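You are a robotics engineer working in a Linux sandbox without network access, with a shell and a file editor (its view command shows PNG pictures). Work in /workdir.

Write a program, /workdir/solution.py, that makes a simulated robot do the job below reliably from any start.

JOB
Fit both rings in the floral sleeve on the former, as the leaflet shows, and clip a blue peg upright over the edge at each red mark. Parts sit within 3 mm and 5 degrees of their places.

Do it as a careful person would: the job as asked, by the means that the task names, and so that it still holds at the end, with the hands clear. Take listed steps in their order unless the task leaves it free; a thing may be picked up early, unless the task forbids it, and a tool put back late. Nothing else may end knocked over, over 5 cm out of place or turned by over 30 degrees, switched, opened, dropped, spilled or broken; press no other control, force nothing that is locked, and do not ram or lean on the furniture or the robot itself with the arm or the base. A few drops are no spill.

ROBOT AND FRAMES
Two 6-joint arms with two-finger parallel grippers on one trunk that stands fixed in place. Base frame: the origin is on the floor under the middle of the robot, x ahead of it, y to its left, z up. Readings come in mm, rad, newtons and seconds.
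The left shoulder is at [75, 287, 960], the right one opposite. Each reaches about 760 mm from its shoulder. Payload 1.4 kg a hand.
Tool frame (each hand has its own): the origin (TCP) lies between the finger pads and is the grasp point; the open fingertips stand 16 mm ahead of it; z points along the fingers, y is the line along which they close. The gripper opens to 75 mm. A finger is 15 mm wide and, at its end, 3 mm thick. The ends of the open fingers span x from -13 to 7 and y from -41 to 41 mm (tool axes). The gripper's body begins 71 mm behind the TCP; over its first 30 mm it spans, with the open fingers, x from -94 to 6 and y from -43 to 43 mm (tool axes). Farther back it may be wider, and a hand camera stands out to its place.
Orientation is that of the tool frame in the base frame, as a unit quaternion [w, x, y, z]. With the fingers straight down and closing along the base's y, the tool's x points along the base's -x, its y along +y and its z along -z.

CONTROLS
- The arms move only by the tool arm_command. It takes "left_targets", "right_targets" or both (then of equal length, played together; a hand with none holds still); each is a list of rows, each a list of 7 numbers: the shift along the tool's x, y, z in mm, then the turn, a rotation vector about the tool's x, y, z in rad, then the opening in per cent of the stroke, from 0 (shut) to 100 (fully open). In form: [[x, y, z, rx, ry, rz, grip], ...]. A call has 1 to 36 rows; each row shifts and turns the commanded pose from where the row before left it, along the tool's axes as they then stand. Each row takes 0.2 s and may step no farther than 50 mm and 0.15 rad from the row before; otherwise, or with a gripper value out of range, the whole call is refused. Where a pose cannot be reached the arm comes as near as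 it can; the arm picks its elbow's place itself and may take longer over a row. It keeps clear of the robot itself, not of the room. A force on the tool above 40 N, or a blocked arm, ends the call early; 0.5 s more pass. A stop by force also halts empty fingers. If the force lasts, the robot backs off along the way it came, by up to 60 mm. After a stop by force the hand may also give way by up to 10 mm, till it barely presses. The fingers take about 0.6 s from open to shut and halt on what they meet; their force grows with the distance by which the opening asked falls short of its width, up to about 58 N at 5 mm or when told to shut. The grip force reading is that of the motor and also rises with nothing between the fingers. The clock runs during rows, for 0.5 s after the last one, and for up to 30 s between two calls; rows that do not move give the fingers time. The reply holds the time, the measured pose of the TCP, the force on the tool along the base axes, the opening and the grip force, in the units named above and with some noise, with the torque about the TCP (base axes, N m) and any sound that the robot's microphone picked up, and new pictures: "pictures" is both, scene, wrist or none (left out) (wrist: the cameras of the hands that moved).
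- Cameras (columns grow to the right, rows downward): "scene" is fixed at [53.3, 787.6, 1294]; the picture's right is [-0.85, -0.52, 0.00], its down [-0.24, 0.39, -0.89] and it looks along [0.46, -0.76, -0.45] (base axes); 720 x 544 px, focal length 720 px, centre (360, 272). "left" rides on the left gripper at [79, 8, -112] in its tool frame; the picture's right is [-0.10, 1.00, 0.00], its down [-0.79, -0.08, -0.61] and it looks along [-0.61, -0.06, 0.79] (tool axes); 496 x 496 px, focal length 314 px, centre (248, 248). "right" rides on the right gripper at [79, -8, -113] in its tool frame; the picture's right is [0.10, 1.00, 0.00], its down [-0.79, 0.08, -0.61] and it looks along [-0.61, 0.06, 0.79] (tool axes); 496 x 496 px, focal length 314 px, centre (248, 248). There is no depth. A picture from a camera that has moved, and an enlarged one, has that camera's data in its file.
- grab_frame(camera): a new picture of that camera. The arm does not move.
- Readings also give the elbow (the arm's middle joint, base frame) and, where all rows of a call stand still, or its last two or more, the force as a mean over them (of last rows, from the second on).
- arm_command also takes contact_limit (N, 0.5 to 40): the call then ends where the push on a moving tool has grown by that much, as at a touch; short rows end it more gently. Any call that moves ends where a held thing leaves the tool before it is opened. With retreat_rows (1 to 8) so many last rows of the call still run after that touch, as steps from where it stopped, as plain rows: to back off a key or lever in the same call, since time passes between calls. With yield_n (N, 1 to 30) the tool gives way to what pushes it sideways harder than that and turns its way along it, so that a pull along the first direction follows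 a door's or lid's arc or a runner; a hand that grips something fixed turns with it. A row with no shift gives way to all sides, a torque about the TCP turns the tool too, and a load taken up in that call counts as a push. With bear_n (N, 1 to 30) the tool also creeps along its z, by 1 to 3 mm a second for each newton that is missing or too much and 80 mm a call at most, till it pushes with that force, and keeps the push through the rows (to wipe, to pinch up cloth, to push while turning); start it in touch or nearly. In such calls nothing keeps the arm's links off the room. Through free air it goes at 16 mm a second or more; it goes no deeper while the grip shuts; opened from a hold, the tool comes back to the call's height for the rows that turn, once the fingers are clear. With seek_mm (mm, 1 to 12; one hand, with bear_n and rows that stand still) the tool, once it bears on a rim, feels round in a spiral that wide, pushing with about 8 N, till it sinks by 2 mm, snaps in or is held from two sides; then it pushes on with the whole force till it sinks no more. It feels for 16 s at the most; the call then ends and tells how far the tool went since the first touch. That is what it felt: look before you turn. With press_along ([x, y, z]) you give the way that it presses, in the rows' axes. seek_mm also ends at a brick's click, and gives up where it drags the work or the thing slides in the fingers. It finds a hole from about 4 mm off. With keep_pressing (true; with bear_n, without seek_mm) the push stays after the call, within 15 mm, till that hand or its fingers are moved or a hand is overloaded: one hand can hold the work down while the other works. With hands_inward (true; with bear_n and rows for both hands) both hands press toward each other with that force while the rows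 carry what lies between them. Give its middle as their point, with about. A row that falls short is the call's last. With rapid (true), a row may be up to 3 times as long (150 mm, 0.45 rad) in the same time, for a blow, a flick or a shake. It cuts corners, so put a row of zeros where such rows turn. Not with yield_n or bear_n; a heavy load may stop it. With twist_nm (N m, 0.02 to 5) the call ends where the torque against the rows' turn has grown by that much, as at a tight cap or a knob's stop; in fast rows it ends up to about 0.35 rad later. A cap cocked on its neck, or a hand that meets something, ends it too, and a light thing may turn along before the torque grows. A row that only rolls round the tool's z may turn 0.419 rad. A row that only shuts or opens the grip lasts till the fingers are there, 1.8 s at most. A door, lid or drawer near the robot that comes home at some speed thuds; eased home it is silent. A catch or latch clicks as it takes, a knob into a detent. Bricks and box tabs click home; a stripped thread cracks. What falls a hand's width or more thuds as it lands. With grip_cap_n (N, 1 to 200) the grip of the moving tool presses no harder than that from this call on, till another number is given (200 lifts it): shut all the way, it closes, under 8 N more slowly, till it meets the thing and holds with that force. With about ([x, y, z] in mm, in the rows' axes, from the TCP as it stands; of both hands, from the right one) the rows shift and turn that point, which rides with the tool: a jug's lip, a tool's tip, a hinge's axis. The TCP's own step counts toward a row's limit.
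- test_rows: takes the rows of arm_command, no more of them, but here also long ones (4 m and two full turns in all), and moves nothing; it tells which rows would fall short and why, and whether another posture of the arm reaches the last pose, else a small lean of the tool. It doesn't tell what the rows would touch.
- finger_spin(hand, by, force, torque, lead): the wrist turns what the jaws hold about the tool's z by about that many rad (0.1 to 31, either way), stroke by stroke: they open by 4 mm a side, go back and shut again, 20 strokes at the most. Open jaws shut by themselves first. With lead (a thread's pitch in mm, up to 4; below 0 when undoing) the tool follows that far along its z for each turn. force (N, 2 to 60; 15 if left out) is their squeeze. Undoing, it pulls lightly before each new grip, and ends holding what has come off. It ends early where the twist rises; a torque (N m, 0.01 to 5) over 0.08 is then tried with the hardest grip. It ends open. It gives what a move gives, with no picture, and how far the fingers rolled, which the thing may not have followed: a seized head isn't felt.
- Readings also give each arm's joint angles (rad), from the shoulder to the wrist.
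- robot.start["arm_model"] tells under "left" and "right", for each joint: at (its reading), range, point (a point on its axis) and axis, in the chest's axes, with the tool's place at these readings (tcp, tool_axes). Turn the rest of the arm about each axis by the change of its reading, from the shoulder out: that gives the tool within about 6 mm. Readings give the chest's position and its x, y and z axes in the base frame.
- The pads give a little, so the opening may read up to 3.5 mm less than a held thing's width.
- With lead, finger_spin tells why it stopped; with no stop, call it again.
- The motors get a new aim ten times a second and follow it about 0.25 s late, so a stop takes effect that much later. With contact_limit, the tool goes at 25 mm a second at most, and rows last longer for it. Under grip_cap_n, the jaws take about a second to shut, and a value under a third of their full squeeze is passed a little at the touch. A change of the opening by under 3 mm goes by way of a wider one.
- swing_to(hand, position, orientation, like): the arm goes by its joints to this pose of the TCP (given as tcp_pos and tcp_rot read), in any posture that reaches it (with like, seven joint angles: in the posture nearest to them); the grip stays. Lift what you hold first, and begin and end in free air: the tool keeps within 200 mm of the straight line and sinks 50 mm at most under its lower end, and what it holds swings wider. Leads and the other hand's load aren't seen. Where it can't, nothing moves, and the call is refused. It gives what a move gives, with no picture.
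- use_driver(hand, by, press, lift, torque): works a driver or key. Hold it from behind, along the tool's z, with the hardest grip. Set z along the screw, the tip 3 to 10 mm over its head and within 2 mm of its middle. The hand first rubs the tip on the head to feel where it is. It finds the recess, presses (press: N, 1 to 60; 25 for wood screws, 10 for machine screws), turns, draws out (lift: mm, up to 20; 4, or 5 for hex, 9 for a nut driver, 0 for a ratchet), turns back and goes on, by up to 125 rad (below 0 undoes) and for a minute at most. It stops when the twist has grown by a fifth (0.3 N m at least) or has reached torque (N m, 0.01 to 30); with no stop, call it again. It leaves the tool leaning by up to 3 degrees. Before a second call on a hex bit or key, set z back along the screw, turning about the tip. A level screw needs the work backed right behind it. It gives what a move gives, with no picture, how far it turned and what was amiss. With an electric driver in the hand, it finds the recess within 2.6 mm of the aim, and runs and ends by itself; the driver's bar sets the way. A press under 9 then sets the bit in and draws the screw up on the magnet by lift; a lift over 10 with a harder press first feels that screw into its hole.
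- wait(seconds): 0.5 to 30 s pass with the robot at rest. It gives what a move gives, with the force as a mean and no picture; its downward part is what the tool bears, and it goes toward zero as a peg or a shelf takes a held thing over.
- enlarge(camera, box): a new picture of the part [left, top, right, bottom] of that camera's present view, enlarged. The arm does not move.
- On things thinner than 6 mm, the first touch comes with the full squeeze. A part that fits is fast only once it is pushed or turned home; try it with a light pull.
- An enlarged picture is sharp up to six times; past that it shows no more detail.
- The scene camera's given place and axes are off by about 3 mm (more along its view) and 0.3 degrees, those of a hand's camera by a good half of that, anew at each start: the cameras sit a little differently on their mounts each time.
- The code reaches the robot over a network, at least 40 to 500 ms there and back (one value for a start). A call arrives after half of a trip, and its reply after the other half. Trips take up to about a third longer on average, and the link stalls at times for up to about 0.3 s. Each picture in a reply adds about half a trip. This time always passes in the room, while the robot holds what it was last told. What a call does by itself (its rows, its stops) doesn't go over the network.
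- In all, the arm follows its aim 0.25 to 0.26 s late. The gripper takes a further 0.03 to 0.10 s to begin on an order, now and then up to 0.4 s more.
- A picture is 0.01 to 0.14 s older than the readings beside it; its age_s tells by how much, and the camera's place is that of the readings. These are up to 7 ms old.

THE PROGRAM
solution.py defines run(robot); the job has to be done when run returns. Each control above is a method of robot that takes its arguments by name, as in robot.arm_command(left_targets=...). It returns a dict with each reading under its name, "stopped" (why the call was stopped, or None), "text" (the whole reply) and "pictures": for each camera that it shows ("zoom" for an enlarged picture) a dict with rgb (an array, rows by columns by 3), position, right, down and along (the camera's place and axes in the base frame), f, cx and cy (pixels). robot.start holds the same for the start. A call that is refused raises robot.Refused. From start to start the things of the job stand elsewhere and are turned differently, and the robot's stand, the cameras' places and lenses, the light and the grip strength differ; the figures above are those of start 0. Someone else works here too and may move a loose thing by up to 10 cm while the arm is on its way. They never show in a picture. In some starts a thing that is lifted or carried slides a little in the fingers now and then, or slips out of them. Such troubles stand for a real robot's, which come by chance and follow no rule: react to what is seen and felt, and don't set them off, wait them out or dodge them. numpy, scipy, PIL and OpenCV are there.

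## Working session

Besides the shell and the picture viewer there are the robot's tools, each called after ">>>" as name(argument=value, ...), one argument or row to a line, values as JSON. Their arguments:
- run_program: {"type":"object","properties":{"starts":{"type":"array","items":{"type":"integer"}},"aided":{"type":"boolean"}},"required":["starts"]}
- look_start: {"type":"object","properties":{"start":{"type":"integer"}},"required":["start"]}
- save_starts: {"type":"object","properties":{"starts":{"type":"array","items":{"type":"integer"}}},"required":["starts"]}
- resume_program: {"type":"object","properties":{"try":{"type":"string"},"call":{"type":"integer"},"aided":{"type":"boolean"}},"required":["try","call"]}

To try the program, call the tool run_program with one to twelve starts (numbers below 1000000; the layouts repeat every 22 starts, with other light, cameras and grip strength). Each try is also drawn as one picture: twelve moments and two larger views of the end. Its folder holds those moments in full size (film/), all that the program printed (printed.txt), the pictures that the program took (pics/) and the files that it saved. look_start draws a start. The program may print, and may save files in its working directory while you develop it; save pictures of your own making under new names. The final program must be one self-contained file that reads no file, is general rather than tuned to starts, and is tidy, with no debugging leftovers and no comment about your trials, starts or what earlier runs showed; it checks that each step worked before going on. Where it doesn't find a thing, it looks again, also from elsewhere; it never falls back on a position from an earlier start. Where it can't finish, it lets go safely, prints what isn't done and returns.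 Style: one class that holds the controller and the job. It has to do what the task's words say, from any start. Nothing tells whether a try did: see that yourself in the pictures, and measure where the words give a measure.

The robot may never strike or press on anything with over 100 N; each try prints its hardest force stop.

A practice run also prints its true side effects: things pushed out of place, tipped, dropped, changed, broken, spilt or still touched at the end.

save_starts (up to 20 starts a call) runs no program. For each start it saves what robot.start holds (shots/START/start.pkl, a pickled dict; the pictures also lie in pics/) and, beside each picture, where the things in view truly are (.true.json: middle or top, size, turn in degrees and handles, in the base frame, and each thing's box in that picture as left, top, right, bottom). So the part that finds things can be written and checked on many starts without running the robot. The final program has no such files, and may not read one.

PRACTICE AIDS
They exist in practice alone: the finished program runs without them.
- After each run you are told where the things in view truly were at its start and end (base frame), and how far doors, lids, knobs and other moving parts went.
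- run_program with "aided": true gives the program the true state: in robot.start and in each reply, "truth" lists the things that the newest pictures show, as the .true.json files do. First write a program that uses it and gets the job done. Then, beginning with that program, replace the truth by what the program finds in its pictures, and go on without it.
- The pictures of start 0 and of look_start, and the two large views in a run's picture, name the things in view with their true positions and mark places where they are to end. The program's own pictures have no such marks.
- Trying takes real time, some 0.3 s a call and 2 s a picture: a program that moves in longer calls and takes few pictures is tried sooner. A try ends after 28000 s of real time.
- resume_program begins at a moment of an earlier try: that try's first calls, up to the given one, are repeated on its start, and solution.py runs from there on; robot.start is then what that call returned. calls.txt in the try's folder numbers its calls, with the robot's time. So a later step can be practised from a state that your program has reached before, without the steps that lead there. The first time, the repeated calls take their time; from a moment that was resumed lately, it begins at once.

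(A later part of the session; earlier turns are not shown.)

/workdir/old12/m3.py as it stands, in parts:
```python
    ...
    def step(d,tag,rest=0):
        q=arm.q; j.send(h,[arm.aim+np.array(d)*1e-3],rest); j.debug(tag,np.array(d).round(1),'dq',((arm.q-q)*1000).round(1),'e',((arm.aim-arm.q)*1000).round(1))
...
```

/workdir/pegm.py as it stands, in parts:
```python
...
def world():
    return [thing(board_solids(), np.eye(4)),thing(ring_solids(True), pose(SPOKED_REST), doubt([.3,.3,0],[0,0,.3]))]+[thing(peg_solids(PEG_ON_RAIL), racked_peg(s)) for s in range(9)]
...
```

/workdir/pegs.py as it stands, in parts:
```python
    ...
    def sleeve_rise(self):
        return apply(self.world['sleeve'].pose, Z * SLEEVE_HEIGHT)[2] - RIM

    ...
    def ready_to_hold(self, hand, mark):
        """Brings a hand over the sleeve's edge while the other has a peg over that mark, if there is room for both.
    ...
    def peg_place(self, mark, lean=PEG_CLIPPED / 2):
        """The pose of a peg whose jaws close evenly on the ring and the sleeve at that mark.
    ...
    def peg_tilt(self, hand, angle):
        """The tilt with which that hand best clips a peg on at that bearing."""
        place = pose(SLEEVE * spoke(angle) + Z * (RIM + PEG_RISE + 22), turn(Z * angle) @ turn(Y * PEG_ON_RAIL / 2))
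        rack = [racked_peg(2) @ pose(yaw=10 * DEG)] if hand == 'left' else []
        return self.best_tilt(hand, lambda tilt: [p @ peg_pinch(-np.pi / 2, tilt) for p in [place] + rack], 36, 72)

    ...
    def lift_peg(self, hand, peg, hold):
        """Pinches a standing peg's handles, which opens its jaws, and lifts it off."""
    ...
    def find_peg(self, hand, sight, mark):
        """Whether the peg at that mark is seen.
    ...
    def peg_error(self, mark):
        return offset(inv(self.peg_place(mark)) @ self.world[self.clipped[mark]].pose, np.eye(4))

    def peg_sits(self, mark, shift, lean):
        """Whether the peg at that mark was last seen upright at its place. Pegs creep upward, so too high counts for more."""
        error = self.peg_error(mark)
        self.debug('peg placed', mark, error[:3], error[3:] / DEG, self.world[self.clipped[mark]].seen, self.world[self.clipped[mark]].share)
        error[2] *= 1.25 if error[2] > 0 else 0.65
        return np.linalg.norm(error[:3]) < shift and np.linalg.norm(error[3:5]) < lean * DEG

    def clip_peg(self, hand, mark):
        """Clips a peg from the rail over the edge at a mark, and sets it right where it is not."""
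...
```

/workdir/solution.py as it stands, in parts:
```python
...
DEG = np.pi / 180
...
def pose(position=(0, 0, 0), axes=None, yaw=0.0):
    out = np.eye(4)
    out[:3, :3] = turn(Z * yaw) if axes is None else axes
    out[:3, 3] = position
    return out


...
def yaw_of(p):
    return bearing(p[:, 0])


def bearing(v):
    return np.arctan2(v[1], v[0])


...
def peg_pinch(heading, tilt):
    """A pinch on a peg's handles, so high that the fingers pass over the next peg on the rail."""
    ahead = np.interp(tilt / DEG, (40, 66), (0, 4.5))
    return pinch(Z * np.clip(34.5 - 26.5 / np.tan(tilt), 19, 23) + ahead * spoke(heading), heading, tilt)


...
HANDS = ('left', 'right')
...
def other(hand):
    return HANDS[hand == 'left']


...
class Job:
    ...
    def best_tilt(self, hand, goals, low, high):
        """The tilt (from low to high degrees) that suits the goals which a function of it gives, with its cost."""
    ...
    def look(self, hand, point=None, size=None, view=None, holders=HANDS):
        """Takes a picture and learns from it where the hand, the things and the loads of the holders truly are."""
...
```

View /workdir/runs/056_start326/film.png

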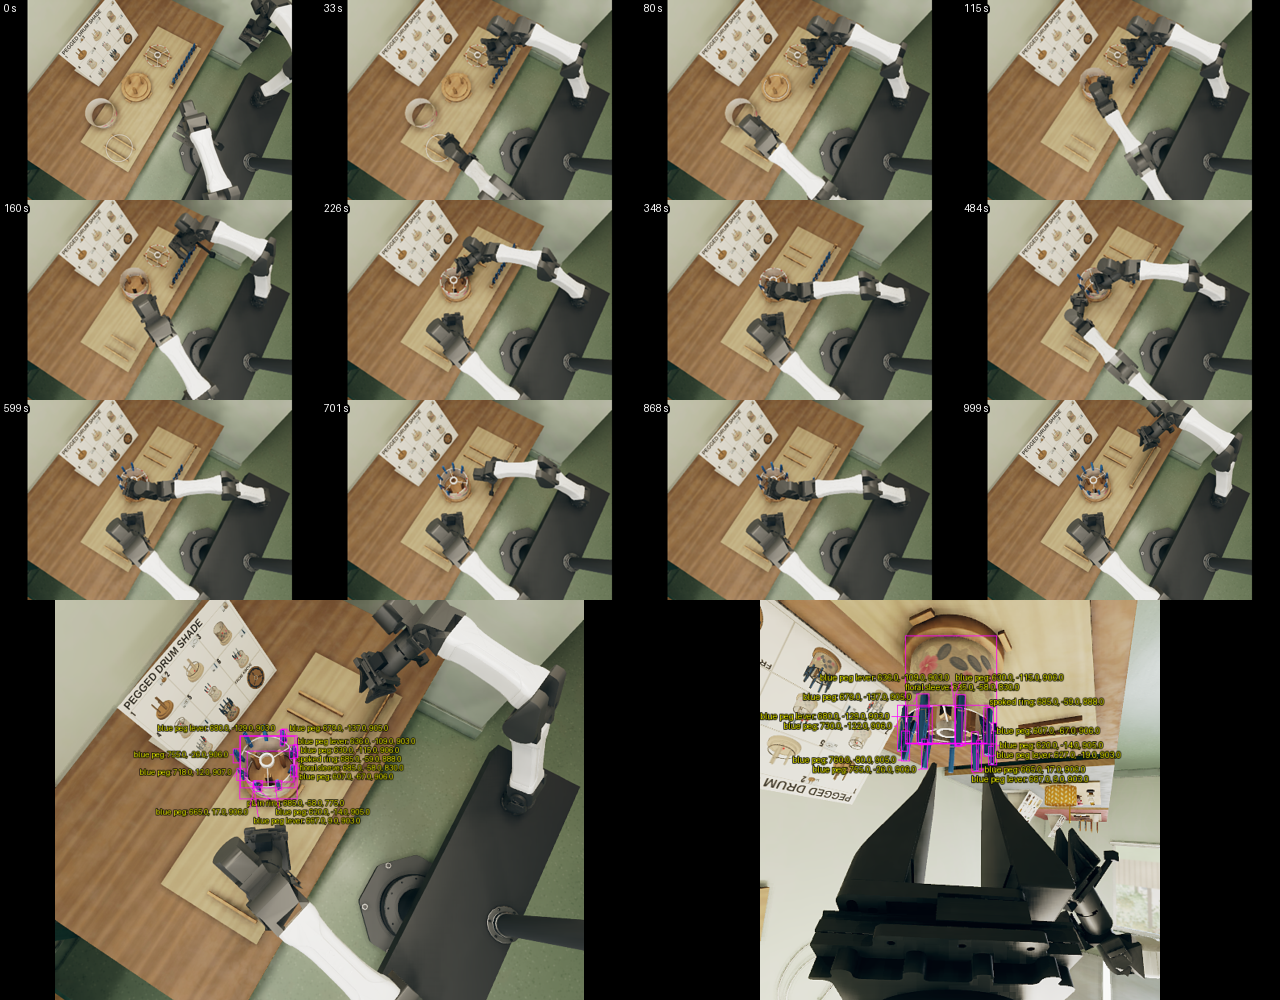

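View /workdir/runs/056_start21/film.png

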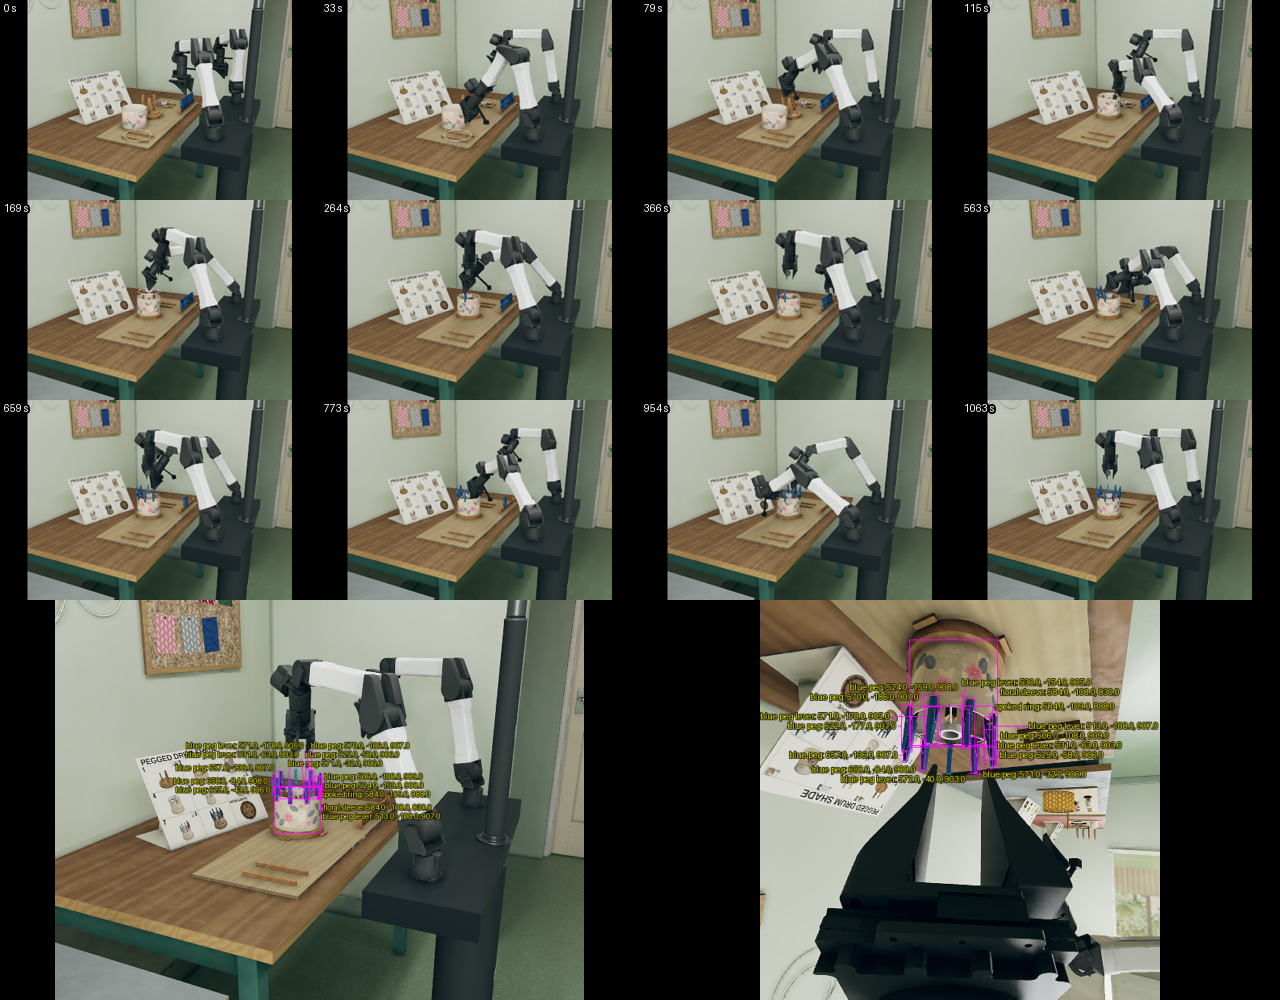

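```bash
cd /workdir && wc -l pegs.py job.py && cat pegs.py | head -c 29000
```

```text
  522 pegs.py
  379 job.py
  901 total

    # ------------------------------------------------------------ turning the former

    def stand_by(self, hand):
        """Puts a hand where it is out of the other's way and its camera sees the top of the former."""
        aside, distance = (-25, 440) if hand == 'left' else (45, 500)
        goal = self.vantage(hand, Z * 110, aside * DEG, distance, 33 * DEG)
        if np.linalg.norm(goal[:3, 3] - self.tool(hand)[:3, 3]) > 40:
            self.travel(hand, goal)

    def post_tilt(self, hand, *angles):
        return self.best_tilt(hand, lambda tilt: [raised(post_pinch(a, tilt), 10) for a in angles], 42, 70)

    def turn_former(self, hand, post, goal):
        """Turns the former by one of its posts, till that post stands at the goal's bearing."""
        self.stand_by(other(hand))
        if self.turning:
            self.find_turn(other(hand))
        for _ in range(3):
            begin = yaw_of(self.world['former'].pose) + post * 120 * DEG
            angle = wrap(goal - begin)
            if abs(angle) < 5 * DEG:
                return
            tilt = self.post_tilt(hand, begin, goal).tilt
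            self.debug('turn', hand, post, begin / DEG, goal / DEG, tilt / DEG)

            def grasp(turned=0.0):
                return self.world['former'].pose @ post_pinch(post * 120 * DEG + turned, tilt)

            self.arms[hand].grip = 100 * 33 / STROKE
            self.travel(hand, self.lifted(hand, grasp(), 28))
            self.look(hand)
            axes = turn(Z * begin)
            if not self.settle(hand, self.hover(hand, grasp(), 23), spread([3, 2, 5], 1.3), CORNER, axes):
                raise Trouble('the fingers do not line up with the post')
            self.sink(hand, raised(grasp(), 0.5), CORNER)
            if not self.settle(hand, raised(grasp(), 0.5), spread([3, 2.5, 2], 2.2), CORNER, axes, tries=3):
                raise Trouble('the fingers do not get down beside the post')
            arc = np.linspace(0, angle + 2.5 * DEG * np.sign(angle), int(abs(angle) / (6.5 * DEG)) + 2)
            way_points = self.straight(hand, self.tool(hand), *[raised(grasp(turned), -3) for turned in arc[1:]])
            self.set_grip(hand, 0)
            self.check_grip(hand, 'post', POST_WIDTH - 2.5, POST_WIDTH + 2.5)
            self.turning = angle
            self.follow(hand, way_points, 42, pause=1, opening=33)
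            self.rise(hand, 30)
            self.find_turn(other(hand))
        raise Trouble('the former does not turn')

    def find_turn(self, hand):
        """Measures how far the former has turned, and checks that all on it has come along."""
        parts = ('former', 'sleeve', 'spoked')
        before = {name: self.world[name] for name in (*parts, *self.clipped.values())}

        def suppose(angle, unsure):
            motion = about(before['former'].pose[:3, 3], Z * angle)
            for name, item in before.items():
                more = doubt([1.2, 1.2, 0], [0, 0, unsure * (name != 'sleeve')])
                self.world[name] = moved(item, motion @ item.pose, item.doubt + more)

        view, best = self.snap(hand, Z * 100, 270), None
        for angle in np.linspace(self.turning, 0, int(abs(self.turning) / (12 * DEG)) + 2):
            suppose(angle, 3.5)
            trial = self.match(hand, view, self.camera(hand), {name: self.world[name] for name in ('board', *parts)})
            self.debug_look(hand, view, trial)
            if best is None or trial.score > best.score:
                best = trial
            if found(trial.things['former'], 0.8) and found(trial.things['spoked'], 0.8):
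                break
        suppose(wrap(yaw_of(best.things['former'].pose) - yaw_of(before['former'].pose)), 1.5)
        self.turning = 0
        self.look(hand, view=view)
        self.debug('turned', 'former', self.world['former'].pose[:3, 3], yaw_of(self.world['former'].pose) / DEG, yaw_of(self.world['spoked'].pose) / DEG)
        self.check_seats()

    def check_seats(self):
        """Stops the work where the spoked ring or the sleeve has left its seat."""
        for name in ('spoked', 'sleeve'):
            if not self.in_place(name, 9, 6) and self.world[name].seen > 100:
                raise Trouble(f'the {NAMES[name]} has left its seat')

    # ------------------------------------------------------------ pressing the sleeve home

    def sleeve_rise(self):
        return apply(self.world['sleeve'].pose, Z * SLEEVE_HEIGHT)[2] - RIM

    def find_rise(self, hand):
        """Measures how the sleeve and its pegs have moved: they can ride up on the spoked ring, and tip with it."""
        sleeve, view = self.world['sleeve'], self.snap(hand, Z * 105, 270)
        pegs = [peg_solids(PEG_CLIPPED, inv(sleeve.pose) @ self.world[peg].pose) for peg in self.clipped.values()]
        lever = carry(-SLEEVE_HEIGHT * Z)
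        shade = thing(sum(pegs, sleeve.solids), sleeve.pose, lever @ doubt([0.7, 0.7, 5], [2.5, 2.5, 0]) @ lever.T)
        result = fit(view, self.camera(hand), [self.world['board'], self.world['former'], shade], [self.screen(other(hand))])
        self.debug_look(hand, view, result)
        step = offset(result.things[2].pose, sleeve.pose)
        self.debug('shade moved', step[:3], step[3:] / DEG, result.things[2].share)
        plausible = found(result.things[2], 0.55 if step[2] > 3 else 0.7) and self.sleeve_rise() + step[2] > -1
        if plausible and (abs(step[2]) > 1.5 or np.linalg.norm(step[3:]) > 1.5 * DEG):
            motion, ring = result.things[2].pose @ inv(sleeve.pose), self.world['spoked']
            for name in ('sleeve', *self.clipped.values()):
                item = self.world[name]
                self.world[name] = moved(item, motion @ item.pose, item.doubt + doubt([0.5, 0.5, 1], [0.7, 0.7, 0]))
            self.world['spoked'] = moved(ring, nudge(ring.pose, step * [0, 0, 0, 1, 1, 0]), doubt([0.7, 0.7, 1.5], [2, 2, 0.5]))
        return self.look(hand, view=view)

    def press_place(self, hand, near):
        """The tool's pose for pressing on the sleeve's edge between two marks, near that bearing."""
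        sleeve = self.world['sleeve'].pose
        angle = near + wrap(yaw_of(self.world['spoked'].pose) - near, 40 * DEG)
        edge = apply(sleeve, SLEEVE * spoke(angle - yaw_of(sleeve)) + Z * SLEEVE_HEIGHT)
        goals = [laid_on(edge, angle + (180 + askew) * DEG, 85 * DEG, 13) for askew in sorted(range(-35, 36, 5), key=abs)]
        return max(goals, key=lambda goal: min(self.reach(hand, goal, goal @ DRAWN_BACK), 25))

    def reach_over_edge(self, hand, near):
        """Brings the shut fingers level between two pegs, just over the sleeve's edge."""
        self.arms[hand].grip = 100 * 1 / STROKE
        self.travel(hand, raised(self.press_place(hand, near), 14) @ DRAWN_BACK)
        self.look(hand, holders=())
        place = self.press_place(hand, near)
        self.debug('press place', hand, bearing(place[:3, 2]) / DEG, self.reach(hand, place), self.reach(hand, place @ DRAWN_BACK), self.clearance(hand, place, 1, 'sleeve', 'spoked'))
        self.settle(hand, raised(place, 14) @ DRAWN_BACK, spread([3, 3, 4], 3), CORNER)
        self.pressing[hand] = place
        self.go(hand, raised(place, 14), pace=10)
        self.settle(hand, raised(place, 8), spread([3, 3, 4], 3), CORNER)

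    def pressing_rows(self, *forces):
        """The rows with which the hands over the edge press down with these forces in turn."""
        rows = {}
        for hand, place in self.pressing.items():
            q = self.solve(hand, place)[0]
            rows[hand] = self.rows_to(hand, q - np.outer(forces, forward(self.arms[hand].chain, q)[1][2] / STIFFNESS))
        return rows

    def touch_edge(self):
        """The hands over the edge come down on it lightly."""
        self.send(**self.pressing_rows(-0.5, 0, 1, 2, 3))
        self.debug_bear(self.pressing, [3])
        for hand, place in self.pressing.items():
            if not -12 < (apply(self.tool(hand), CORNER) - apply(place, CORNER))[2] < 6:
                self.send(**self.pressing_rows(1, -1))
                raise Trouble('the fingers do not rest on the edge of the sleeve')

    def bear_down(self, force, hand=None, opening=None):
        """The hands on the edge press with that force for a moment, in which the hand named here opens so wide."""
        ramp = np.linspace(3, force, int(force / 3) + 1)
        up, down = self.pressing_rows(*ramp[1:], force, force), self.pressing_rows(*[force] * 5, *ramp[::-1], 1, -1)
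        rows = {presser: up[presser] + down[presser] for presser in up}
        if hand:
            arm = self.arms[hand]
            rows[hand] = [STILL + [arm.grip]] * len(up[other(hand)]) + [STILL + [100 * opening / STROKE]]
            arm.grip = rows[hand][-1][6]
        self.send(**rows)

    def lift_off(self):
        """Takes the hands that stand over the sleeve's edge away from it."""
        places, self.pressing = self.pressing, {}
        for hand, place in places.items():
            self.go(hand, raised(place, 14), raised(place, 14) @ DRAWN_BACK, pace=14)
        for hand in places:
            self.arms[hand].grip = 100 * 28 / STROKE
            self.stand_by(hand)

    def ready_to_hold(self, hand, mark):
        """Brings a hand over the sleeve's edge while the other has a peg over that mark, if there is room for both.

        Unless the shade is held down, a peg's snap can tip the spoked ring, or set the sleeve or other pegs riding up.
        """
        angle = yaw_of(self.peg_place(mark))
        if len(self.clipped) == 1 and hand == 'right':
            self.debug('## hold down')
            self.reach_over_edge(hand, angle + np.pi)
        elif len(self.clipped) >= 3 and (hand == 'right' or angle > 122 * DEG):
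            self.debug('## hold down')
            self.reach_over_edge(hand, angle - 60 * DEG if hand == 'left' else angle + 140 * DEG)

    def press(self, force, **bearings):
        """The hands named press on the sleeve's edge near these bearings, and leave it again."""
        try:
            for hand, near in bearings.items():
                self.reach_over_edge(hand, near)
            self.touch_edge()
            self.bear_down(force)
        except Trouble as trouble:
            print(f'press: {trouble}')
            self.press_force *= 0.9
        self.lift_off()

    def press_home(self, anyway=False):
        """Presses the sleeve back onto its ledge, where it has plainly ridden up or where that is asked for anyway."""
        for allowed in (-np.inf, 2.9, 3.6, 4.5) if anyway else (3.2, 4, 5, 6):
            self.debug('RISE', self.sleeve_rise(), lean_of(self.world['sleeve'].pose) / DEG)
            if self.sleeve_rise() < allowed:
                return
            self.debug('##### press sleeve')
            self.press(self.press_force, left=110 * DEG, right=280 * DEG)
            for name in ('sleeve', *self.clipped.values()):
                self.world[name].doubt = self.world[name].doubt + doubt([0, 0, 1.5], 0)
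            for hand in HANDS:
                self.find_rise(hand)

    def level_ring(self):
        """Presses the spoked ring down on the right, where the left hand's hold has levered it up there."""
        ring = self.world['spoked']
        high = bearing(-ring.pose[:3, 2]) % (2 * np.pi)
        self.debug('high side', high / DEG, lean_of(ring.pose) / DEG)
        if lean_of(ring.pose) > 0.65 * DEG and 200 * DEG < high < 330 * DEG:
            self.debug('##### press sleeve ring')
            self.press(HOLD_FORCE, right=np.clip(high, 250 * DEG, 280 * DEG))
            self.world['spoked'].doubt = self.world['spoked'].doubt + doubt([0.3, 0.3, 1], [1.2, 1.2, 0])
            self.find_rise('left')

    # ------------------------------------------------------------ the pegs

    def peg_place(self, mark, lean=PEG_CLIPPED / 2):
        """The pose of a peg whose jaws close evenly on the ring and the sleeve at that mark.

        At the usual lean its outer half stands upright against the sleeve. Pegs creep upward while the shade
        is handled, so the place lies the lower the more pegs are still to come.
        """
        ring, sleeve = self.world['spoked'].pose, self.world['sleeve'].pose
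        angle = yaw_of(ring) + MARKS[mark]
        rim = apply(sleeve, SLEEVE * spoke(angle - yaw_of(sleeve)) + Z * SLEEVE_HEIGHT)
        wall = min((rim - ring[:3, 3]) @ spoke(angle), SLEEVE + 1.2)
        pivot = ring[:3, 3] * [1, 1, 0] + ((wall + RING - WIRE) / 2 + PEG_RISE * lean) * spoke(angle)
        height = RIM + PEG_RISE - PEG_CREEP[len(self.clipped.keys() - {mark})]
        return pose(pivot + Z * height, turn(Z * angle) @ turn(Y * lean))

    def peg_aim(self, mark):
        """Where a peg is let go: its outer jaw must clear the sleeve's edge, and it leans out a little as it bites."""
        outward = np.interp(len(self.clipped), (0, 1, 8), (0.4, 0.75, 1.25))
        return self.peg_place(mark, 4 * DEG) @ pose(self.trims[mark] + [outward, 0, 0.2])

    def peg_tilt(self, hand, angle):
        """The tilt with which that hand best clips a peg on at that bearing."""
        place = pose(SLEEVE * spoke(angle) + Z * (RIM + PEG_RISE + 22), turn(Z * angle) @ turn(Y * PEG_ON_RAIL / 2))
        rack = [racked_peg(2) @ pose(yaw=10 * DEG)] if hand == 'left' else []
        return self.best_tilt(hand, lambda tilt: [p @ peg_pinch(-np.pi / 2, tilt) for p in [place] + rack], 36, 72)

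    def straddle_peg(self, hand, peg, hold):
        """Looks at a standing peg, and brings the open fingers down beside its handles."""
        self.arms[hand].grip = 100 * 32 / STROKE
        grasp = self.world[peg].pose @ hold
        hover = next((z for z in (22, 34, 46) if self.clearance(hand, raised(grasp, z), 32, peg) > 10), 58)
        self.travel(hand, self.lifted(hand, grasp, hover))
        for unsure in (doubt([0.3, 0.6, 1.2], 0.5), doubt([1, 6, 3], [5, 2, 2])):
            self.world[peg].doubt = self.world[peg].doubt + unsure
            self.look(hand)
            if found(self.world[peg], 0.45, 15):
                break
        else:
            raise Trouble('a peg is not in its place')
        rest = self.world[peg].pose
        self.go(hand, raised(rest @ hold, 14), raised(rest @ hold, 1), pace=12)
        self.debug('straddled', apply(self.tool(hand), CORNER) - apply(rest @ hold, CORNER))
        self.settle(hand, rest @ hold, spread([2, 1.5, 1.3], 1.5), CORNER, rest[:3, :3])

    def lift_peg(self, hand, peg, hold):
        """Pinches a standing peg's handles, which opens its jaws, and lifts it off."""
        self.straddle_peg(hand, peg, hold)
        tool = self.tool(hand)
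        self.rise(hand, 26, shut=True)
        self.check_grip(hand, peg, 3, 10)
        held = inv(tool) @ self.world[peg].pose
        held = about(CORNER, np.cross(held[:3, 0], Y * np.sign(held[1, 0]))) @ held
        held[1, 3] = 0
        self.hold(hand, peg, thing(peg_solids(PEG_OPEN), held), doubt(0.25, 0.2), doubt([3.5, 0.3, 3.5], [1, 6, 1]), tool)

    def release_peg(self, hand, mark):
        """Lets the held peg's jaws close on the edge, and lifts the fingers clear."""
        if self.pressing:
            self.touch_edge()
        peg = self.clipped[mark] = self.arms[hand].held
        self.let_go(hand, 28)
        self.world[peg] = thing(peg_solids(PEG_CLIPPED), self.world[peg].pose,
                                doubt([1.2, 1.2, 1.8], 2.5), doubt([0.2, 0.2, 0.3], 0.25))
        self.lift_off()
        self.rise(hand, 24)

    def rail_hold(self, hand, peg, place, tilt):
        """A pinch at that tilt on the peg, were it standing at that place on the rail, or None."""
        for askew, spare, room in ((5, 20, 8), (10, 8, 1)):
            hold = peg_pinch((askew - 90) * DEG, tilt)
            if self.reach(hand, place @ hold, raised(place @ hold, 26)) > spare and self.clearance(hand, place @ hold, 32, peg) > room:
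                return hold

    def slide_peg(self, hand, peg, tilt):
        """Slides a peg along the rail to where the fingers can take it at that tilt."""
        start = self.world[peg].pose
        places = (pose([PEG_SLOTS[0][0], y, PEG_SLOTS[0][2]], racked_peg(0)[:3, :3])
                  for y in np.arange(RAIL_END, start[1, 3], 15.0)[::-1])
        places = [place for place in places if self.rail_hold(hand, peg, place, tilt) is not None][:3]
        if not places:
            raise Trouble('a peg cannot be taken from the rail')
        holds = [peg_pinch(heading * DEG, lean * DEG) for heading in (-85, 85) for lean in (40, 30, 20, 10)]
        hold = max(holds, key=lambda h: min(30, self.reach(hand, raised(start @ h, 22), places[-1] @ h)))
        self.debug('slide', peg, start[1, 3], places[-1][1, 3], bearing(hold[:3, 2]) / DEG, np.arccos(-hold[2, 2]) / DEG)
        self.straddle_peg(hand, peg, hold)
        held = inv(self.tool(hand)) @ self.world[peg].pose
        self.go(hand, raised(self.tool(hand), 2), raised(places[-1] @ inv(held), 1), pace=25, shut=True, pause=2, opening=28)
        place = pose([places[-1][0, 3], *(self.tool(hand) @ held)[1:3, 3]], places[-1][:3, :3])
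        self.debug('slid to', place[:3, 3] - places[-1][:3, 3])
        self.world[peg] = moved(self.world[peg], place, doubt([0.3, 2.5, 2], [3, 0.5, 0.5]))
        self.rise(hand, 24)

    def fetch_peg(self, hand, tilt):
        """Takes a peg off the rail: the left hand from the left end of the row, the right from the right end."""
        if not self.racked:
            raise Trouble('no peg is left on the rail')
        peg = (max if hand == 'left' else min)(self.racked, key=lambda name: self.world[name].pose[1, 3])
        if self.rail_hold(hand, peg, self.world[peg].pose, tilt) is None:
            self.slide_peg(hand, peg, tilt)
        hold = self.rail_hold(hand, peg, self.world[peg].pose, tilt)
        if hold is None:
            raise Trouble('a peg cannot be taken from the rail')
        self.debug('fetch', hand, peg, tilt / DEG, bearing(hold[:3, 2]) / DEG)
        self.lift_peg(hand, peg, hold)
        self.racked.remove(peg)

    def peg_stage(self, hand, mark, height=0):
        """The tool's pose with the held peg where it is let go, or hovering so high over that."""
        goal = self.peg_aim(mark) @ inv(self.arms[hand].load.pose)
        return self.hover(hand, goal, height) if height else goal

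    def poise_peg(self, hand, mark):
        """Eases the held peg's open jaws to their place over the edge."""
        jaws = (self.arms[hand].load.pose @ JAWS)[:3, 3]
        self.settle(hand, self.peg_stage(hand, mark, PEG_HOVER), 0.8 * JAWS_WITHIN, jaws, self.peg_aim(mark)[:3, :3], tries=4)

    def bring_peg(self, hand, mark):
        """Carries the held peg to a mark, and watches and corrects it till its open jaws stand just over the edge."""
        arm = self.arms[hand]
        middle = self.peg_place(mark)[:3, 3] * [0.5, 0.5, 0.9]
        self.travel(hand, self.lifted(hand, self.peg_stage(hand, mark), PEG_HOVER + 12))
        self.unsure_hold(hand, 1.5, 2.0)
        self.watch(hand, middle, 200)
        self.go(hand, self.peg_stage(hand, mark, PEG_HOVER), pace=8)
        for attempt in range(7):
            self.poise_peg(hand, mark)
            self.watch(hand, middle, 200, own=attempt % 2 == 0)
            error = offset(inv(self.peg_stage(hand, mark, PEG_HOVER) @ arm.load.pose) @ self.carried(hand).pose @ JAWS, JAWS)
            self.debug('peg error', PEG_HOVER, error[:3], error[3:] / DEG)
            if (np.abs(error) < JAWS_WITHIN * (1 + attempt / 8)).all():
                return
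        raise Trouble('a peg does not line up')

    def seat_peg(self, hand, mark):
        """Lowers the held peg's open jaws astride the edge; where they end amiss, lifts them and does it anew."""
        point, axes = apply(self.arms[hand].load.pose, -Z * 8), self.peg_aim(mark)[:3, :3]
        for attempt in range(10):
            if attempt:
                self.rise(hand, PEG_HOVER + 8, pace=8)
                self.go(hand, self.peg_stage(hand, mark, PEG_HOVER), pace=8)
                self.look(hand, holders=())
                self.poise_peg(hand, mark)
            error = self.sink(hand, self.peg_stage(hand, mark), point) @ axes
            if abs(error[0]) < 3 and np.hypot(0.8 * error[1], error[2]) < 1.1 + 0.12 * attempt:
                return
            if error[2] > 9:
                self.trims[mark][0] = min(self.trims[mark][0] + 0.6, 1.2)
                self.rise(hand, 15)
                break
        raise Trouble('a peg does not get down over the edge')

    def find_peg(self, hand, sight, mark):
        """Whether the peg at that mark is seen.

        Its long edges also fit at a wrong height, so other heights are tried; so are other leans, where it fits badly.
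        """
        peg = self.clipped[mark]
        least = max(self.world[peg].share + 0.2, 0.55)
        places = [raised(self.world[peg].pose, height) for height in (-4, 4)]
        if not found(self.world[peg], 0.65):
            places += [self.peg_place(mark) @ about(-PEG_RISE * Z, Y * lean * DEG) for lean in (-7, 7, -14, -21)]
        for place in places:
            seed = moved(self.world[peg], place, doubt([1.2, 1.2, 1.8], 2))
            trial = self.match(hand, sight.view, sight.camera, {peg: seed}).things[peg]
            self.debug('refit', mark, self.world[peg].share, trial.seen, trial.share, trial.pose[:3, 3] - self.world[peg].pose[:3, 3])
            if sight.good and found(trial, least):
                self.world[peg], least = trial, trial.share
        return found(self.world[peg], 0.55)

    def peg_error(self, mark):
        return offset(inv(self.peg_place(mark)) @ self.world[self.clipped[mark]].pose, np.eye(4))

    def peg_sits(self, mark, shift, lean):
        """Whether the peg at that mark was last seen upright at its place. Pegs creep upward, so too high counts for more."""
        error = self.peg_error(mark)
        self.debug('peg placed', mark, error[:3], error[3:] / DEG, self.world[self.clipped[mark]].seen, self.world[self.clipped[mark]].share)
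        error[2] *= 1.25 if error[2] > 0 else 0.65
        return np.linalg.norm(error[:3]) < shift and np.linalg.norm(error[3:5]) < lean * DEG

    def clip_peg(self, hand, mark):
        """Clips a peg from the rail over the edge at a mark, and sets it right where it is not."""
        tilt = self.peg_tilt(hand, yaw_of(self.peg_place(mark))).tilt
        self.trims.setdefault(mark, Z * 0.7 * (hand == 'left'))    # the left hand's pegs end lower while the right presses
        self.stand_by(other(hand))
        for attempt in range(3):
            if mark in self.clipped:
                if not attempt:
                    self.find_peg(other(hand), self.look(other(hand), Z * 105, 270), mark)
                self.trims[mark] -= np.clip(self.peg_error(mark)[:3], -3, 3) * [0, 0.35, 0.35]
                self.lift_peg(hand, self.clipped[mark], peg_pinch(-np.pi / 2, tilt))
                del self.clipped[mark]
            elif self.arms[hand].held is None:
                self.fetch_peg(hand, tilt)
            self.bring_peg(hand, mark)
            self.ready_to_hold(other(hand), mark)
            self.seat_peg(hand, mark)
            self.release_peg(hand, mark)
            seen = self.find_peg(other(hand), self.find_rise(other(hand)), mark)
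            sight = self.look(hand)
            if not seen and not self.find_peg(hand, sight, mark):
                raise Trouble('a peg did not stay on the edge')
            if len(self.clipped) == 4:
                self.level_ring()
            self.press_home()
            self.check_seats()
            self.debug('ring lean', lean_of(self.world['spoked'].pose) / DEG)
            if lean_of(self.world['spoked'].pose) > (1.05 + 0.15 * len(self.clipped)) * DEG:
                self.debug('TROUBLE tipped ring', self.peg_sits(mark, 3, 5))
                self.trims[mark][0] -= 0.4    # takes the inner jaw farther from the ring, which the peg holds tipped
            elif self.peg_sits(mark, 3.2 + 0.3 * attempt, 5 + 0.4 * attempt):
                return

    def plan_pegs(self):
        """The bearings at which the right and the left hand stop turning each post, and the hand for the peg before it."""
        def post(hand, angle):
            return self.post_tilt(hand, angle).cost

        def peg(hand, angle):
            return self.peg_tilt(hand, angle).cost

        def strain(*costs):
            return max(costs) + 0.1 * sum(costs)

        last = min(np.array([120, 125]) * DEG, key=lambda a: 8 * (a > 121 * DEG) + strain(
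            post('left', a), post('right', a + 120 * DEG), peg('right', a + 20 * DEG), min(peg(h, a - 20 * DEG) for h in HANDS)))
        half = min(np.arange(160, 201, 10) * DEG, key=lambda a: strain(post('left', a), post('right', a), peg('right', a - 60 * DEG)))
        return half, last, 'left' if peg('left', last - 20 * DEG) < max(peg('right', last - 20 * DEG), 80) else 'right'

    # ------------------------------------------------------------ the job

    def steps(self):
        """The leaflet's steps. The former is turned to bring each mark within reach, and ends as it stood."""
        for step in (self.survey, self.fit_plain_ring, self.fit_sleeve, self.fit_spoked_ring):
            yield step,
        half, last, hand = self.plan_pegs()
        self.debug('plan', half / DEG, last / DEG, hand)
        for post in (2, 0, 1):
            yield self.turn_former, 'right', post, 200 * DEG if self.clipped and half < 185 * DEG else half
            yield self.clip_peg, 'right', (3 * post - 2) % 9
            yield self.turn_former, 'right', post, half
            yield self.turn_former, 'left', post, last
            yield self.clip_peg, hand, (3 * post - 1) % 9
            yield self.clip_peg, 'right', 3 * post
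        yield self.press_home, True

    def recover(self):
        """After a step has failed: finds out what the hands still hold, and lifts them clear."""
        self.lift_off()
        for hand, arm in self.arms.items():
            if arm.held is not None and self.width(hand) < 0.45 * arm.held_width:
                self.debug('LOST', hand, arm.held, self.carried(hand).pose[:3, 3])
                name = arm.held
                self.let_go(hand, 20)
                self.racked.discard(name)
                if name not in NAMES:
                    del self.world[name]
            elif arm.held is None and arm.grip == 0:
                self.set_grip(hand, min(self.width(hand) + 14, STROKE))
            if arm.sightings and self.clearance(hand, self.tool(hand), self.width(hand)) < 25:
                self.rise(hand, 20)
                self.go(hand, self.lifted(hand, self.tool(hand), 35), pace=20)

    def attempt(self, step, *arguments):
        """Does a step; where it fails, recovers and does it anew."""
        for tries_left in (3, 2, 1, 0):
            try:
                return step(*arguments)
            except (Trouble, self.robot.Refused) as trouble:
                print(f'{step.__name__}: {trouble}')
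                self.debug('TROUBLE', trouble)
                self.recover()
                if not tries_left:
                    raise

    def withdraw(self):
        """Puts back whatever a hand still holds, and takes the hands away from the work."""
        for hand, arm in self.arms.items():
            if arm.held is not None:
                self.travel(hand, self.lifted(hand, arm.origin, 40))
                self.settle(hand, raised(arm.origin, 30), spread([1.5, 1.5, 4], 1.5), CORNER)
                self.descend(hand, arm.origin, spread(2, 2), np.eye(3))
                self.let_go(hand, arm.held_width + 14)
                self.rise(hand, 30)
            if arm.sightings:
                self.stand_by(hand)

    def undone(self):
        """What is not done, after a last look with both cameras."""
        if 'spoked' in self.fitted:
            for hand in HANDS:
                sight = self.look(hand, Z * 105, 270)
                for mark in self.clipped:
                    self.find_peg(hand, sight, mark)
            self.fitted -= {name for name in ('sleeve', 'spoked') if not self.in_place(name, 3, 5)}
        amiss = [f'the {NAMES[name]} is not in its place' for name in HOME if name not in self.fitted]
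        amiss += [f'the peg at mark {mark + 1} sits amiss' for mark in self.clipped if not self.peg_sits(mark, 3.8, 6)]
        return amiss + [f'mark {mark + 1} has no peg' for mark in range(9) if mark not in self.clipped]

    def run(self):
        try:
            for step in self.steps():
                self.debug_step(step)
                self.attempt(*step)
        except (Trouble, self.robot.Refused):
            print('The job is given up.')
        try:
            self.attempt(self.withdraw)
        except (Trouble, self.robot.Refused):
            print('The hands could not be withdrawn.')
        amiss = self.undone()
        print('Not done: ' + '; '.join(amiss) + '.' if amiss else 'Done.')
```

```bash
cd /workdir && cat pegs.py | tail -c +29001 | head -c 29000; grep -n "^class \|^def run" solution.py
```

```text
739:class Trouble(Exception):
751:class Job:
2076:def run(robot):
```

```bash
cd /workdir && grep -n -A14 "def best_tilt" *.py | grep -v "final_v1\|solution" | head -24; grep -n -A10 "^def peg_pinch\|^def pinch\|^def yaw_of\|^def laid_on" solution.py; grep -n "^PEG_CREEP\|^MARKS\|^HOLD_FORCE\|^HANDS" solution.py; grep -n -A12 "def in_place\|def reach(\|def let_go" solution.py; tail -25 final.py
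```

```text
core.py:163:    def best_tilt(self, hand, goals, low, high):
core.py-164-        """The tilt (from low to high degrees) that suits the goals which a function of it gives, with its cost."""
core.py-165-        options = []
core.py-166-        for tilt in np.arange(low, high + 0.1, 2.0):
core.py-167-            spare = self.reach(hand, *goals(tilt * DEG))
core.py-168-            cost = tilt + 2 * max(tilt - 62, 0) + 2 * max(26 - spare, 0) + 1000 * (spare < 6)
core.py-169-            options.append(Rec(tilt=tilt * DEG, cost=cost))
core.py-170-            if spare > 26:
core.py-171-                break
core.py-172-        return min(options, key=lambda option: option.cost)
core.py-173-
core.py-174-    def lifted(self, hand, goal, height):
core.py-175-        """The goal raised by that height; drawn in and turned to point away from the shoulder if the arm needs it."""
core.py-176-        outward = self.outward(hand, goal)
core.py-177-        swing = np.clip(wrap(bearing(outward) + np.pi / 2 - bearing(goal[:3, 1])), *np.array([-0.4, 0.4]) * height * DEG)
--
final_try.py:880:    def best_tilt(self, hand, goals, low, high):
final_try.py-881-        """The tilt (from low to high degrees) that suits the goals which a function of it gives, with its cost."""
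final_try.py-882-        options = []
final_try.py-883-        for tilt in np.arange(low, high + 0.1, 2.0):
final_try.py-884-            spare = self.reach(hand, *goals(tilt * DEG))
final_try.py-885-            cost = tilt + 2 * max(tilt - 62, 0) + 2 * max(26 - spare, 0) + 1000 * (spare < 6)
final_try.py-886-            options.append(Rec(tilt=tilt * DEG, cost=cost))
final_try.py-887-            if spare > 26:
80:def yaw_of(p):
81-    return bearing(p[:, 0])
82-
83-
84-def bearing(v):
85-    return np.arctan2(v[1], v[0])
86-
87-
88-def wrap(angle, period=2 * np.pi):
89-    return (angle + period / 2) % period - period / 2
90-
--
696:def pinch(point, heading, tilt):
697-    """The tool's pose with the fingers' lowest corner at the point."""
698-    return pose(point, tool_axes(heading, tilt)) @ pose(-CORNER)
699-
700-
701-def rim_pinch(radius, height, depth, heading, tilt):
702-    """A pinch across a round edge, that deep, with the edge's middle to the left of the fingers."""
703-    ahead = depth * (1 / np.tan(max(84 * DEG - tilt, 0.2)) - 1 / np.tan(max(tilt, 0.5))) / 2
704-    point = radius * spoke(heading - np.pi / 2) + ahead * spoke(heading) + Z * (height - depth)
705-    return pinch(point, heading, tilt)
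706-
--
708:def laid_on(point, heading, tilt, beyond):
709-    """The tool's pose with the lower edge of the shut fingers on the point, and their tips so far beyond it."""
710-    return pinch(point, heading, tilt) @ pose(Z * beyond)
711-
712-
713:def peg_pinch(heading, tilt):
714-    """A pinch on a peg's handles, so high that the fingers pass over the next peg on the rail."""
715-    ahead = np.interp(tilt / DEG, (40, 66), (0, 4.5))
716-    return pinch(Z * np.clip(34.5 - 26.5 / np.tan(tilt), 19, 23) + ahead * spoke(heading), heading, tilt)
717-
718-
719-def post_pinch(angle, tilt):
720-    """A pinch on the sides of the post at that bearing, with the fingers clear of the spoked ring."""
721-    radius = 31 + 13 * np.cos(tilt)
722-    return pinch(radius * spoke(angle) + Z * (RIM - min(14, (68 - radius) / np.tan(tilt) - 5.5)), angle + np.pi, tilt)
723-
592:MARKS = (20 + 40 * np.arange(9)) * DEG
598:PEG_CREEP = (4.3, 3.3, 2.2, 2.2, 2.2, 2.6, 2, 1, 0.4)    # how far each peg in turn rides up while the later ones are fitted
725:HANDS = ('left', 'right')
734:HOLD_FORCE = 12.0                                        # with which a hand holds the sleeve down, N
880:    def reach(self, hand, *goals):
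881-        """The reach that the arm has to spare at the hardest of the goals; a near joint limit counts too."""
882-        return min(min(spare, 200 * room) for _, spare, room in (self.solve(hand, goal, 1) for goal in goals))
883-
884-    def best_tilt(self, hand, goals, low, high):
885-        """The tilt (from low to high degrees) that suits the goals which a function of it gives, with its cost."""
886-        options = []
887-        for tilt in np.arange(low, high + 0.1, 2.0):
888-            spare = self.reach(hand, *goals(tilt * DEG))
889-            cost = tilt + 2 * max(tilt - 62, 0) + 2 * max(26 - spare, 0) + 1000 * (spare < 6)
890-            options.append(Rec(tilt=tilt * DEG, cost=cost))
891-            if spare > 26:
892-                break
--
1367:    def let_go(self, hand, opening):
1368-        """Opens the fingers so wide; a hand that stands over the sleeve's edge holds the sleeve down meanwhile."""
1369-        arm = self.arms[hand]
1370-        self.world[arm.held], arm.held, arm.load = self.carried(hand), None, None
1371-        if self.pressing:
1372-            self.bear_down(HOLD_FORCE, hand, opening)
1373-        else:
1374-            self.set_grip(hand, opening)
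1375-
1376-    def watch(self, hand, point, size, own=True):
1377-        """Looks at what the hand holds with the other hand's camera, and with its own where asked or needed."""
1378-        seen = False
1379-        for eye in (hand, other(hand)) if own else (other(hand), hand):
--
1475:    def in_place(self, name, shift=2.6, lean=2.5):
1476-        """Whether the last look found that part at its place on the former."""
1477-        item = self.world[name]
1478-        error = item.pose[:3, 3] + item.pose[:3, 2] * SLEEVE_HEIGHT / 2 * (name == 'sleeve')
1479-        error = error - self.world['former'].pose[:3, 3] - Z * (HOME[name] + SLEEVE_HEIGHT / 2 * (name == 'sleeve'))
1480-        return found(item, 0.55) and np.linalg.norm(error) < shift and lean_of(item.pose) < lean * DEG
1481-
1482-    def confirm(self, hand, name, point, size):
1483-        """Looks whether a part that was let go has come to its place."""
1484-        for _ in range(2):
1485-            self.look(hand, point, size)
1486-            if self.in_place(name):
1487-                return self.fitted.add(name)
import re,ast
files=['vis.py','arm.py','kit.py','core.py','job.py','pegs.py']
parts=[open(f).read() for f in files]
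out=parts[0]
for f,p in zip(files[1:],parts[1:]):
    p=re.sub(r'^from (vis|arm|kit|core|job) import \*\n','',p,flags=re.M)
    out+=p if f in('job.py','pegs.py') else '\n\n'+p.lstrip('\n')
out=re.sub(r'^\s*self\.debug\w*\(.*\)\n','',out,flags=re.M)
out+='\n\ndef run(robot):\n    Job(robot).run()\n'
assert 'debug' not in out
ast.parse(out)
open('solution.py','w').write(out)
print(len(out.splitlines()),'lines')
```

```bash
cd /workdir && cp pegs.py pegs_v1.py && python3 - <<'E'
s=open('pegs.py').read()
def rep(a,b):
    global s
    assert s.count(a)==1,a
    s=s.replace(a,b)
rep("def ready_to_hold(self, hand, mark):","def ready_to_hold(self, hand, mark, side):")
rep("""        angle = yaw_of(self.peg_place(mark))
        if len(self.clipped) == 1 and hand == 'right':
""","""        angle, across = yaw_of(self.peg_place(mark)), (hand == 'right') == (side < 0)
        if len(self.clipped) == 1 and across:
""")
rep("(hand == 'right' or angle > 122 * DEG)","(across or abs(angle) > 122 * DEG)")
rep("angle - 60 * DEG if hand == 'left' else angle + 140 * DEG","angle + side * (-140 if across else 60) * DEG")
rep('''    def peg_tilt(self, hand, angle):
        """The tilt with which that hand best clips a peg on at that bearing."""''','''    def peg_tilt(self, hand, angle, side=-1):
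        """The tilt with which that hand best clips a peg on at that bearing, pointing clockwise (side -1) or counter (1)."""''')
rep("if hand == 'left' else []\n        return self.best_tilt(hand, lambda tilt: [p @ peg_pinch(-np.pi / 2, tilt)","if hand == 'left' and self.racked else []\n        return self.best_tilt(hand, lambda tilt: [p @ peg_pinch(side * np.pi / 2, tilt)")
rep("def clip_peg(self, hand, mark):","def clip_peg(self, hand, mark, side=-1):")
rep("tilt = self.peg_tilt(hand, yaw_of(self.peg_place(mark))).tilt","tilt = self.peg_tilt(hand, yaw_of(self.peg_place(mark)), side).tilt")
rep("""                if not attempt:
                    self.find_peg(other(hand), self.look(other(hand), Z * 105, 270), mark)
                self.trims[mark] -= np.clip(self.peg_error(mark)[:3], -3, 3) * [0, 0.35, 0.35]
                self.lift_peg(hand, self.clipped[mark], peg_pinch(-np.pi / 2, tilt))
""","""                if attempt:
                    self.trims[mark] -= np.clip(self.peg_error(mark)[:3], -3, 3) * [0, 0.35, 0.35]
                else:
                    self.find_peg(other(hand), self.look(other(hand), Z * 105, 270), mark)
                self.lift_peg(hand, self.clipped[mark], peg_pinch(side * np.pi / 2, tilt))
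""")
rep("self.ready_to_hold(other(hand), mark)","self.ready_to_hold(other(hand), mark, side)")
rep("""        yield self.press_home, True

""",'''        yield self.press_home, True
        yield self.inspect,
        repairs = [repair for repair in map(self.repair, self.clipped) if repair]
        if repairs:
            yield from repairs
            yield self.press_home, True
            yield self.inspect,

    def inspect(self):
        """Looks at the shade and each of its pegs with both cameras."""
        for hand in HANDS:
            sight = self.look(hand, Z * 105, 270)
            for mark in self.clipped:
                self.find_peg(hand, sight, mark)

    def repair(self, mark):
        """The step that clips the peg at that mark anew, if it has crept out of its place and a hand can reach it."""
        angle = yaw_of(self.peg_place(mark))
        if not self.peg_sits(mark, 3.8, 6) and abs(angle) > 85 * DEG:
            cost, hand, side = min((self.peg_tilt(hand, angle, side).cost, hand, side) for hand in HANDS for side in (-1, 1))
            if cost < 110:
                return self.clip_peg, hand, mark, side

''')
rep('''        """What is not done, after a last look with both cameras."""
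        if 'spoked' in self.fitted:
            for hand in HANDS:
                sight = self.look(hand, Z * 105, 270)
                for mark in self.clipped:
                    self.find_peg(hand, sight, mark)
''','''        """What is not done, by the last look."""
        if 'spoked' in self.fitted:
''')
open('pegs.py','w').write(s)
E
python3 final.py && cp solution.py cand_v2.py && cat >> solution.py <<'E'


class Forced(Job):
    def attempt(self, step, *a):
        if len(self.clipped) == 9:
            print('STEP', step.__name__, a)
        return super().attempt(step, *a)

    def inspect(self):
        super().inspect()
        c = self.world['former'].pose[:3, 3]
        for mark in sorted(self.clipped):
            e = self.peg_error(mark)
            print('  est', mark, round(yaw_of(self.peg_place(mark)) / DEG % 360), np.round(e[:3], 1), np.round(e[3:] / DEG, 1), round(self.world[self.clipped[mark]].share, 2))
        print('  rise', round(self.sleeve_rise(), 1))
        try:
            t = self.robot.grab_frame(camera='left').get('truth')
            print('  TRUTH', repr(t))
        except Exception as e:
            print('no truth', e)

    def repair(self, mark):
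        angle = yaw_of(self.peg_place(mark))
        if mark in (4, 5, 6):
            ways = sorted((round(self.peg_tilt(hand, angle, side).cost), hand, side) for hand in HANDS for side in (-1, 1))
            print('ways', mark, ways)
            cost, hand, side = ways[0]
            if cost < 110:
                return self.clip_peg, hand, mark, side


def run(robot):
    Forced(robot).run()
E
python3 -c "import solution"
```

```text
2095 lines
```

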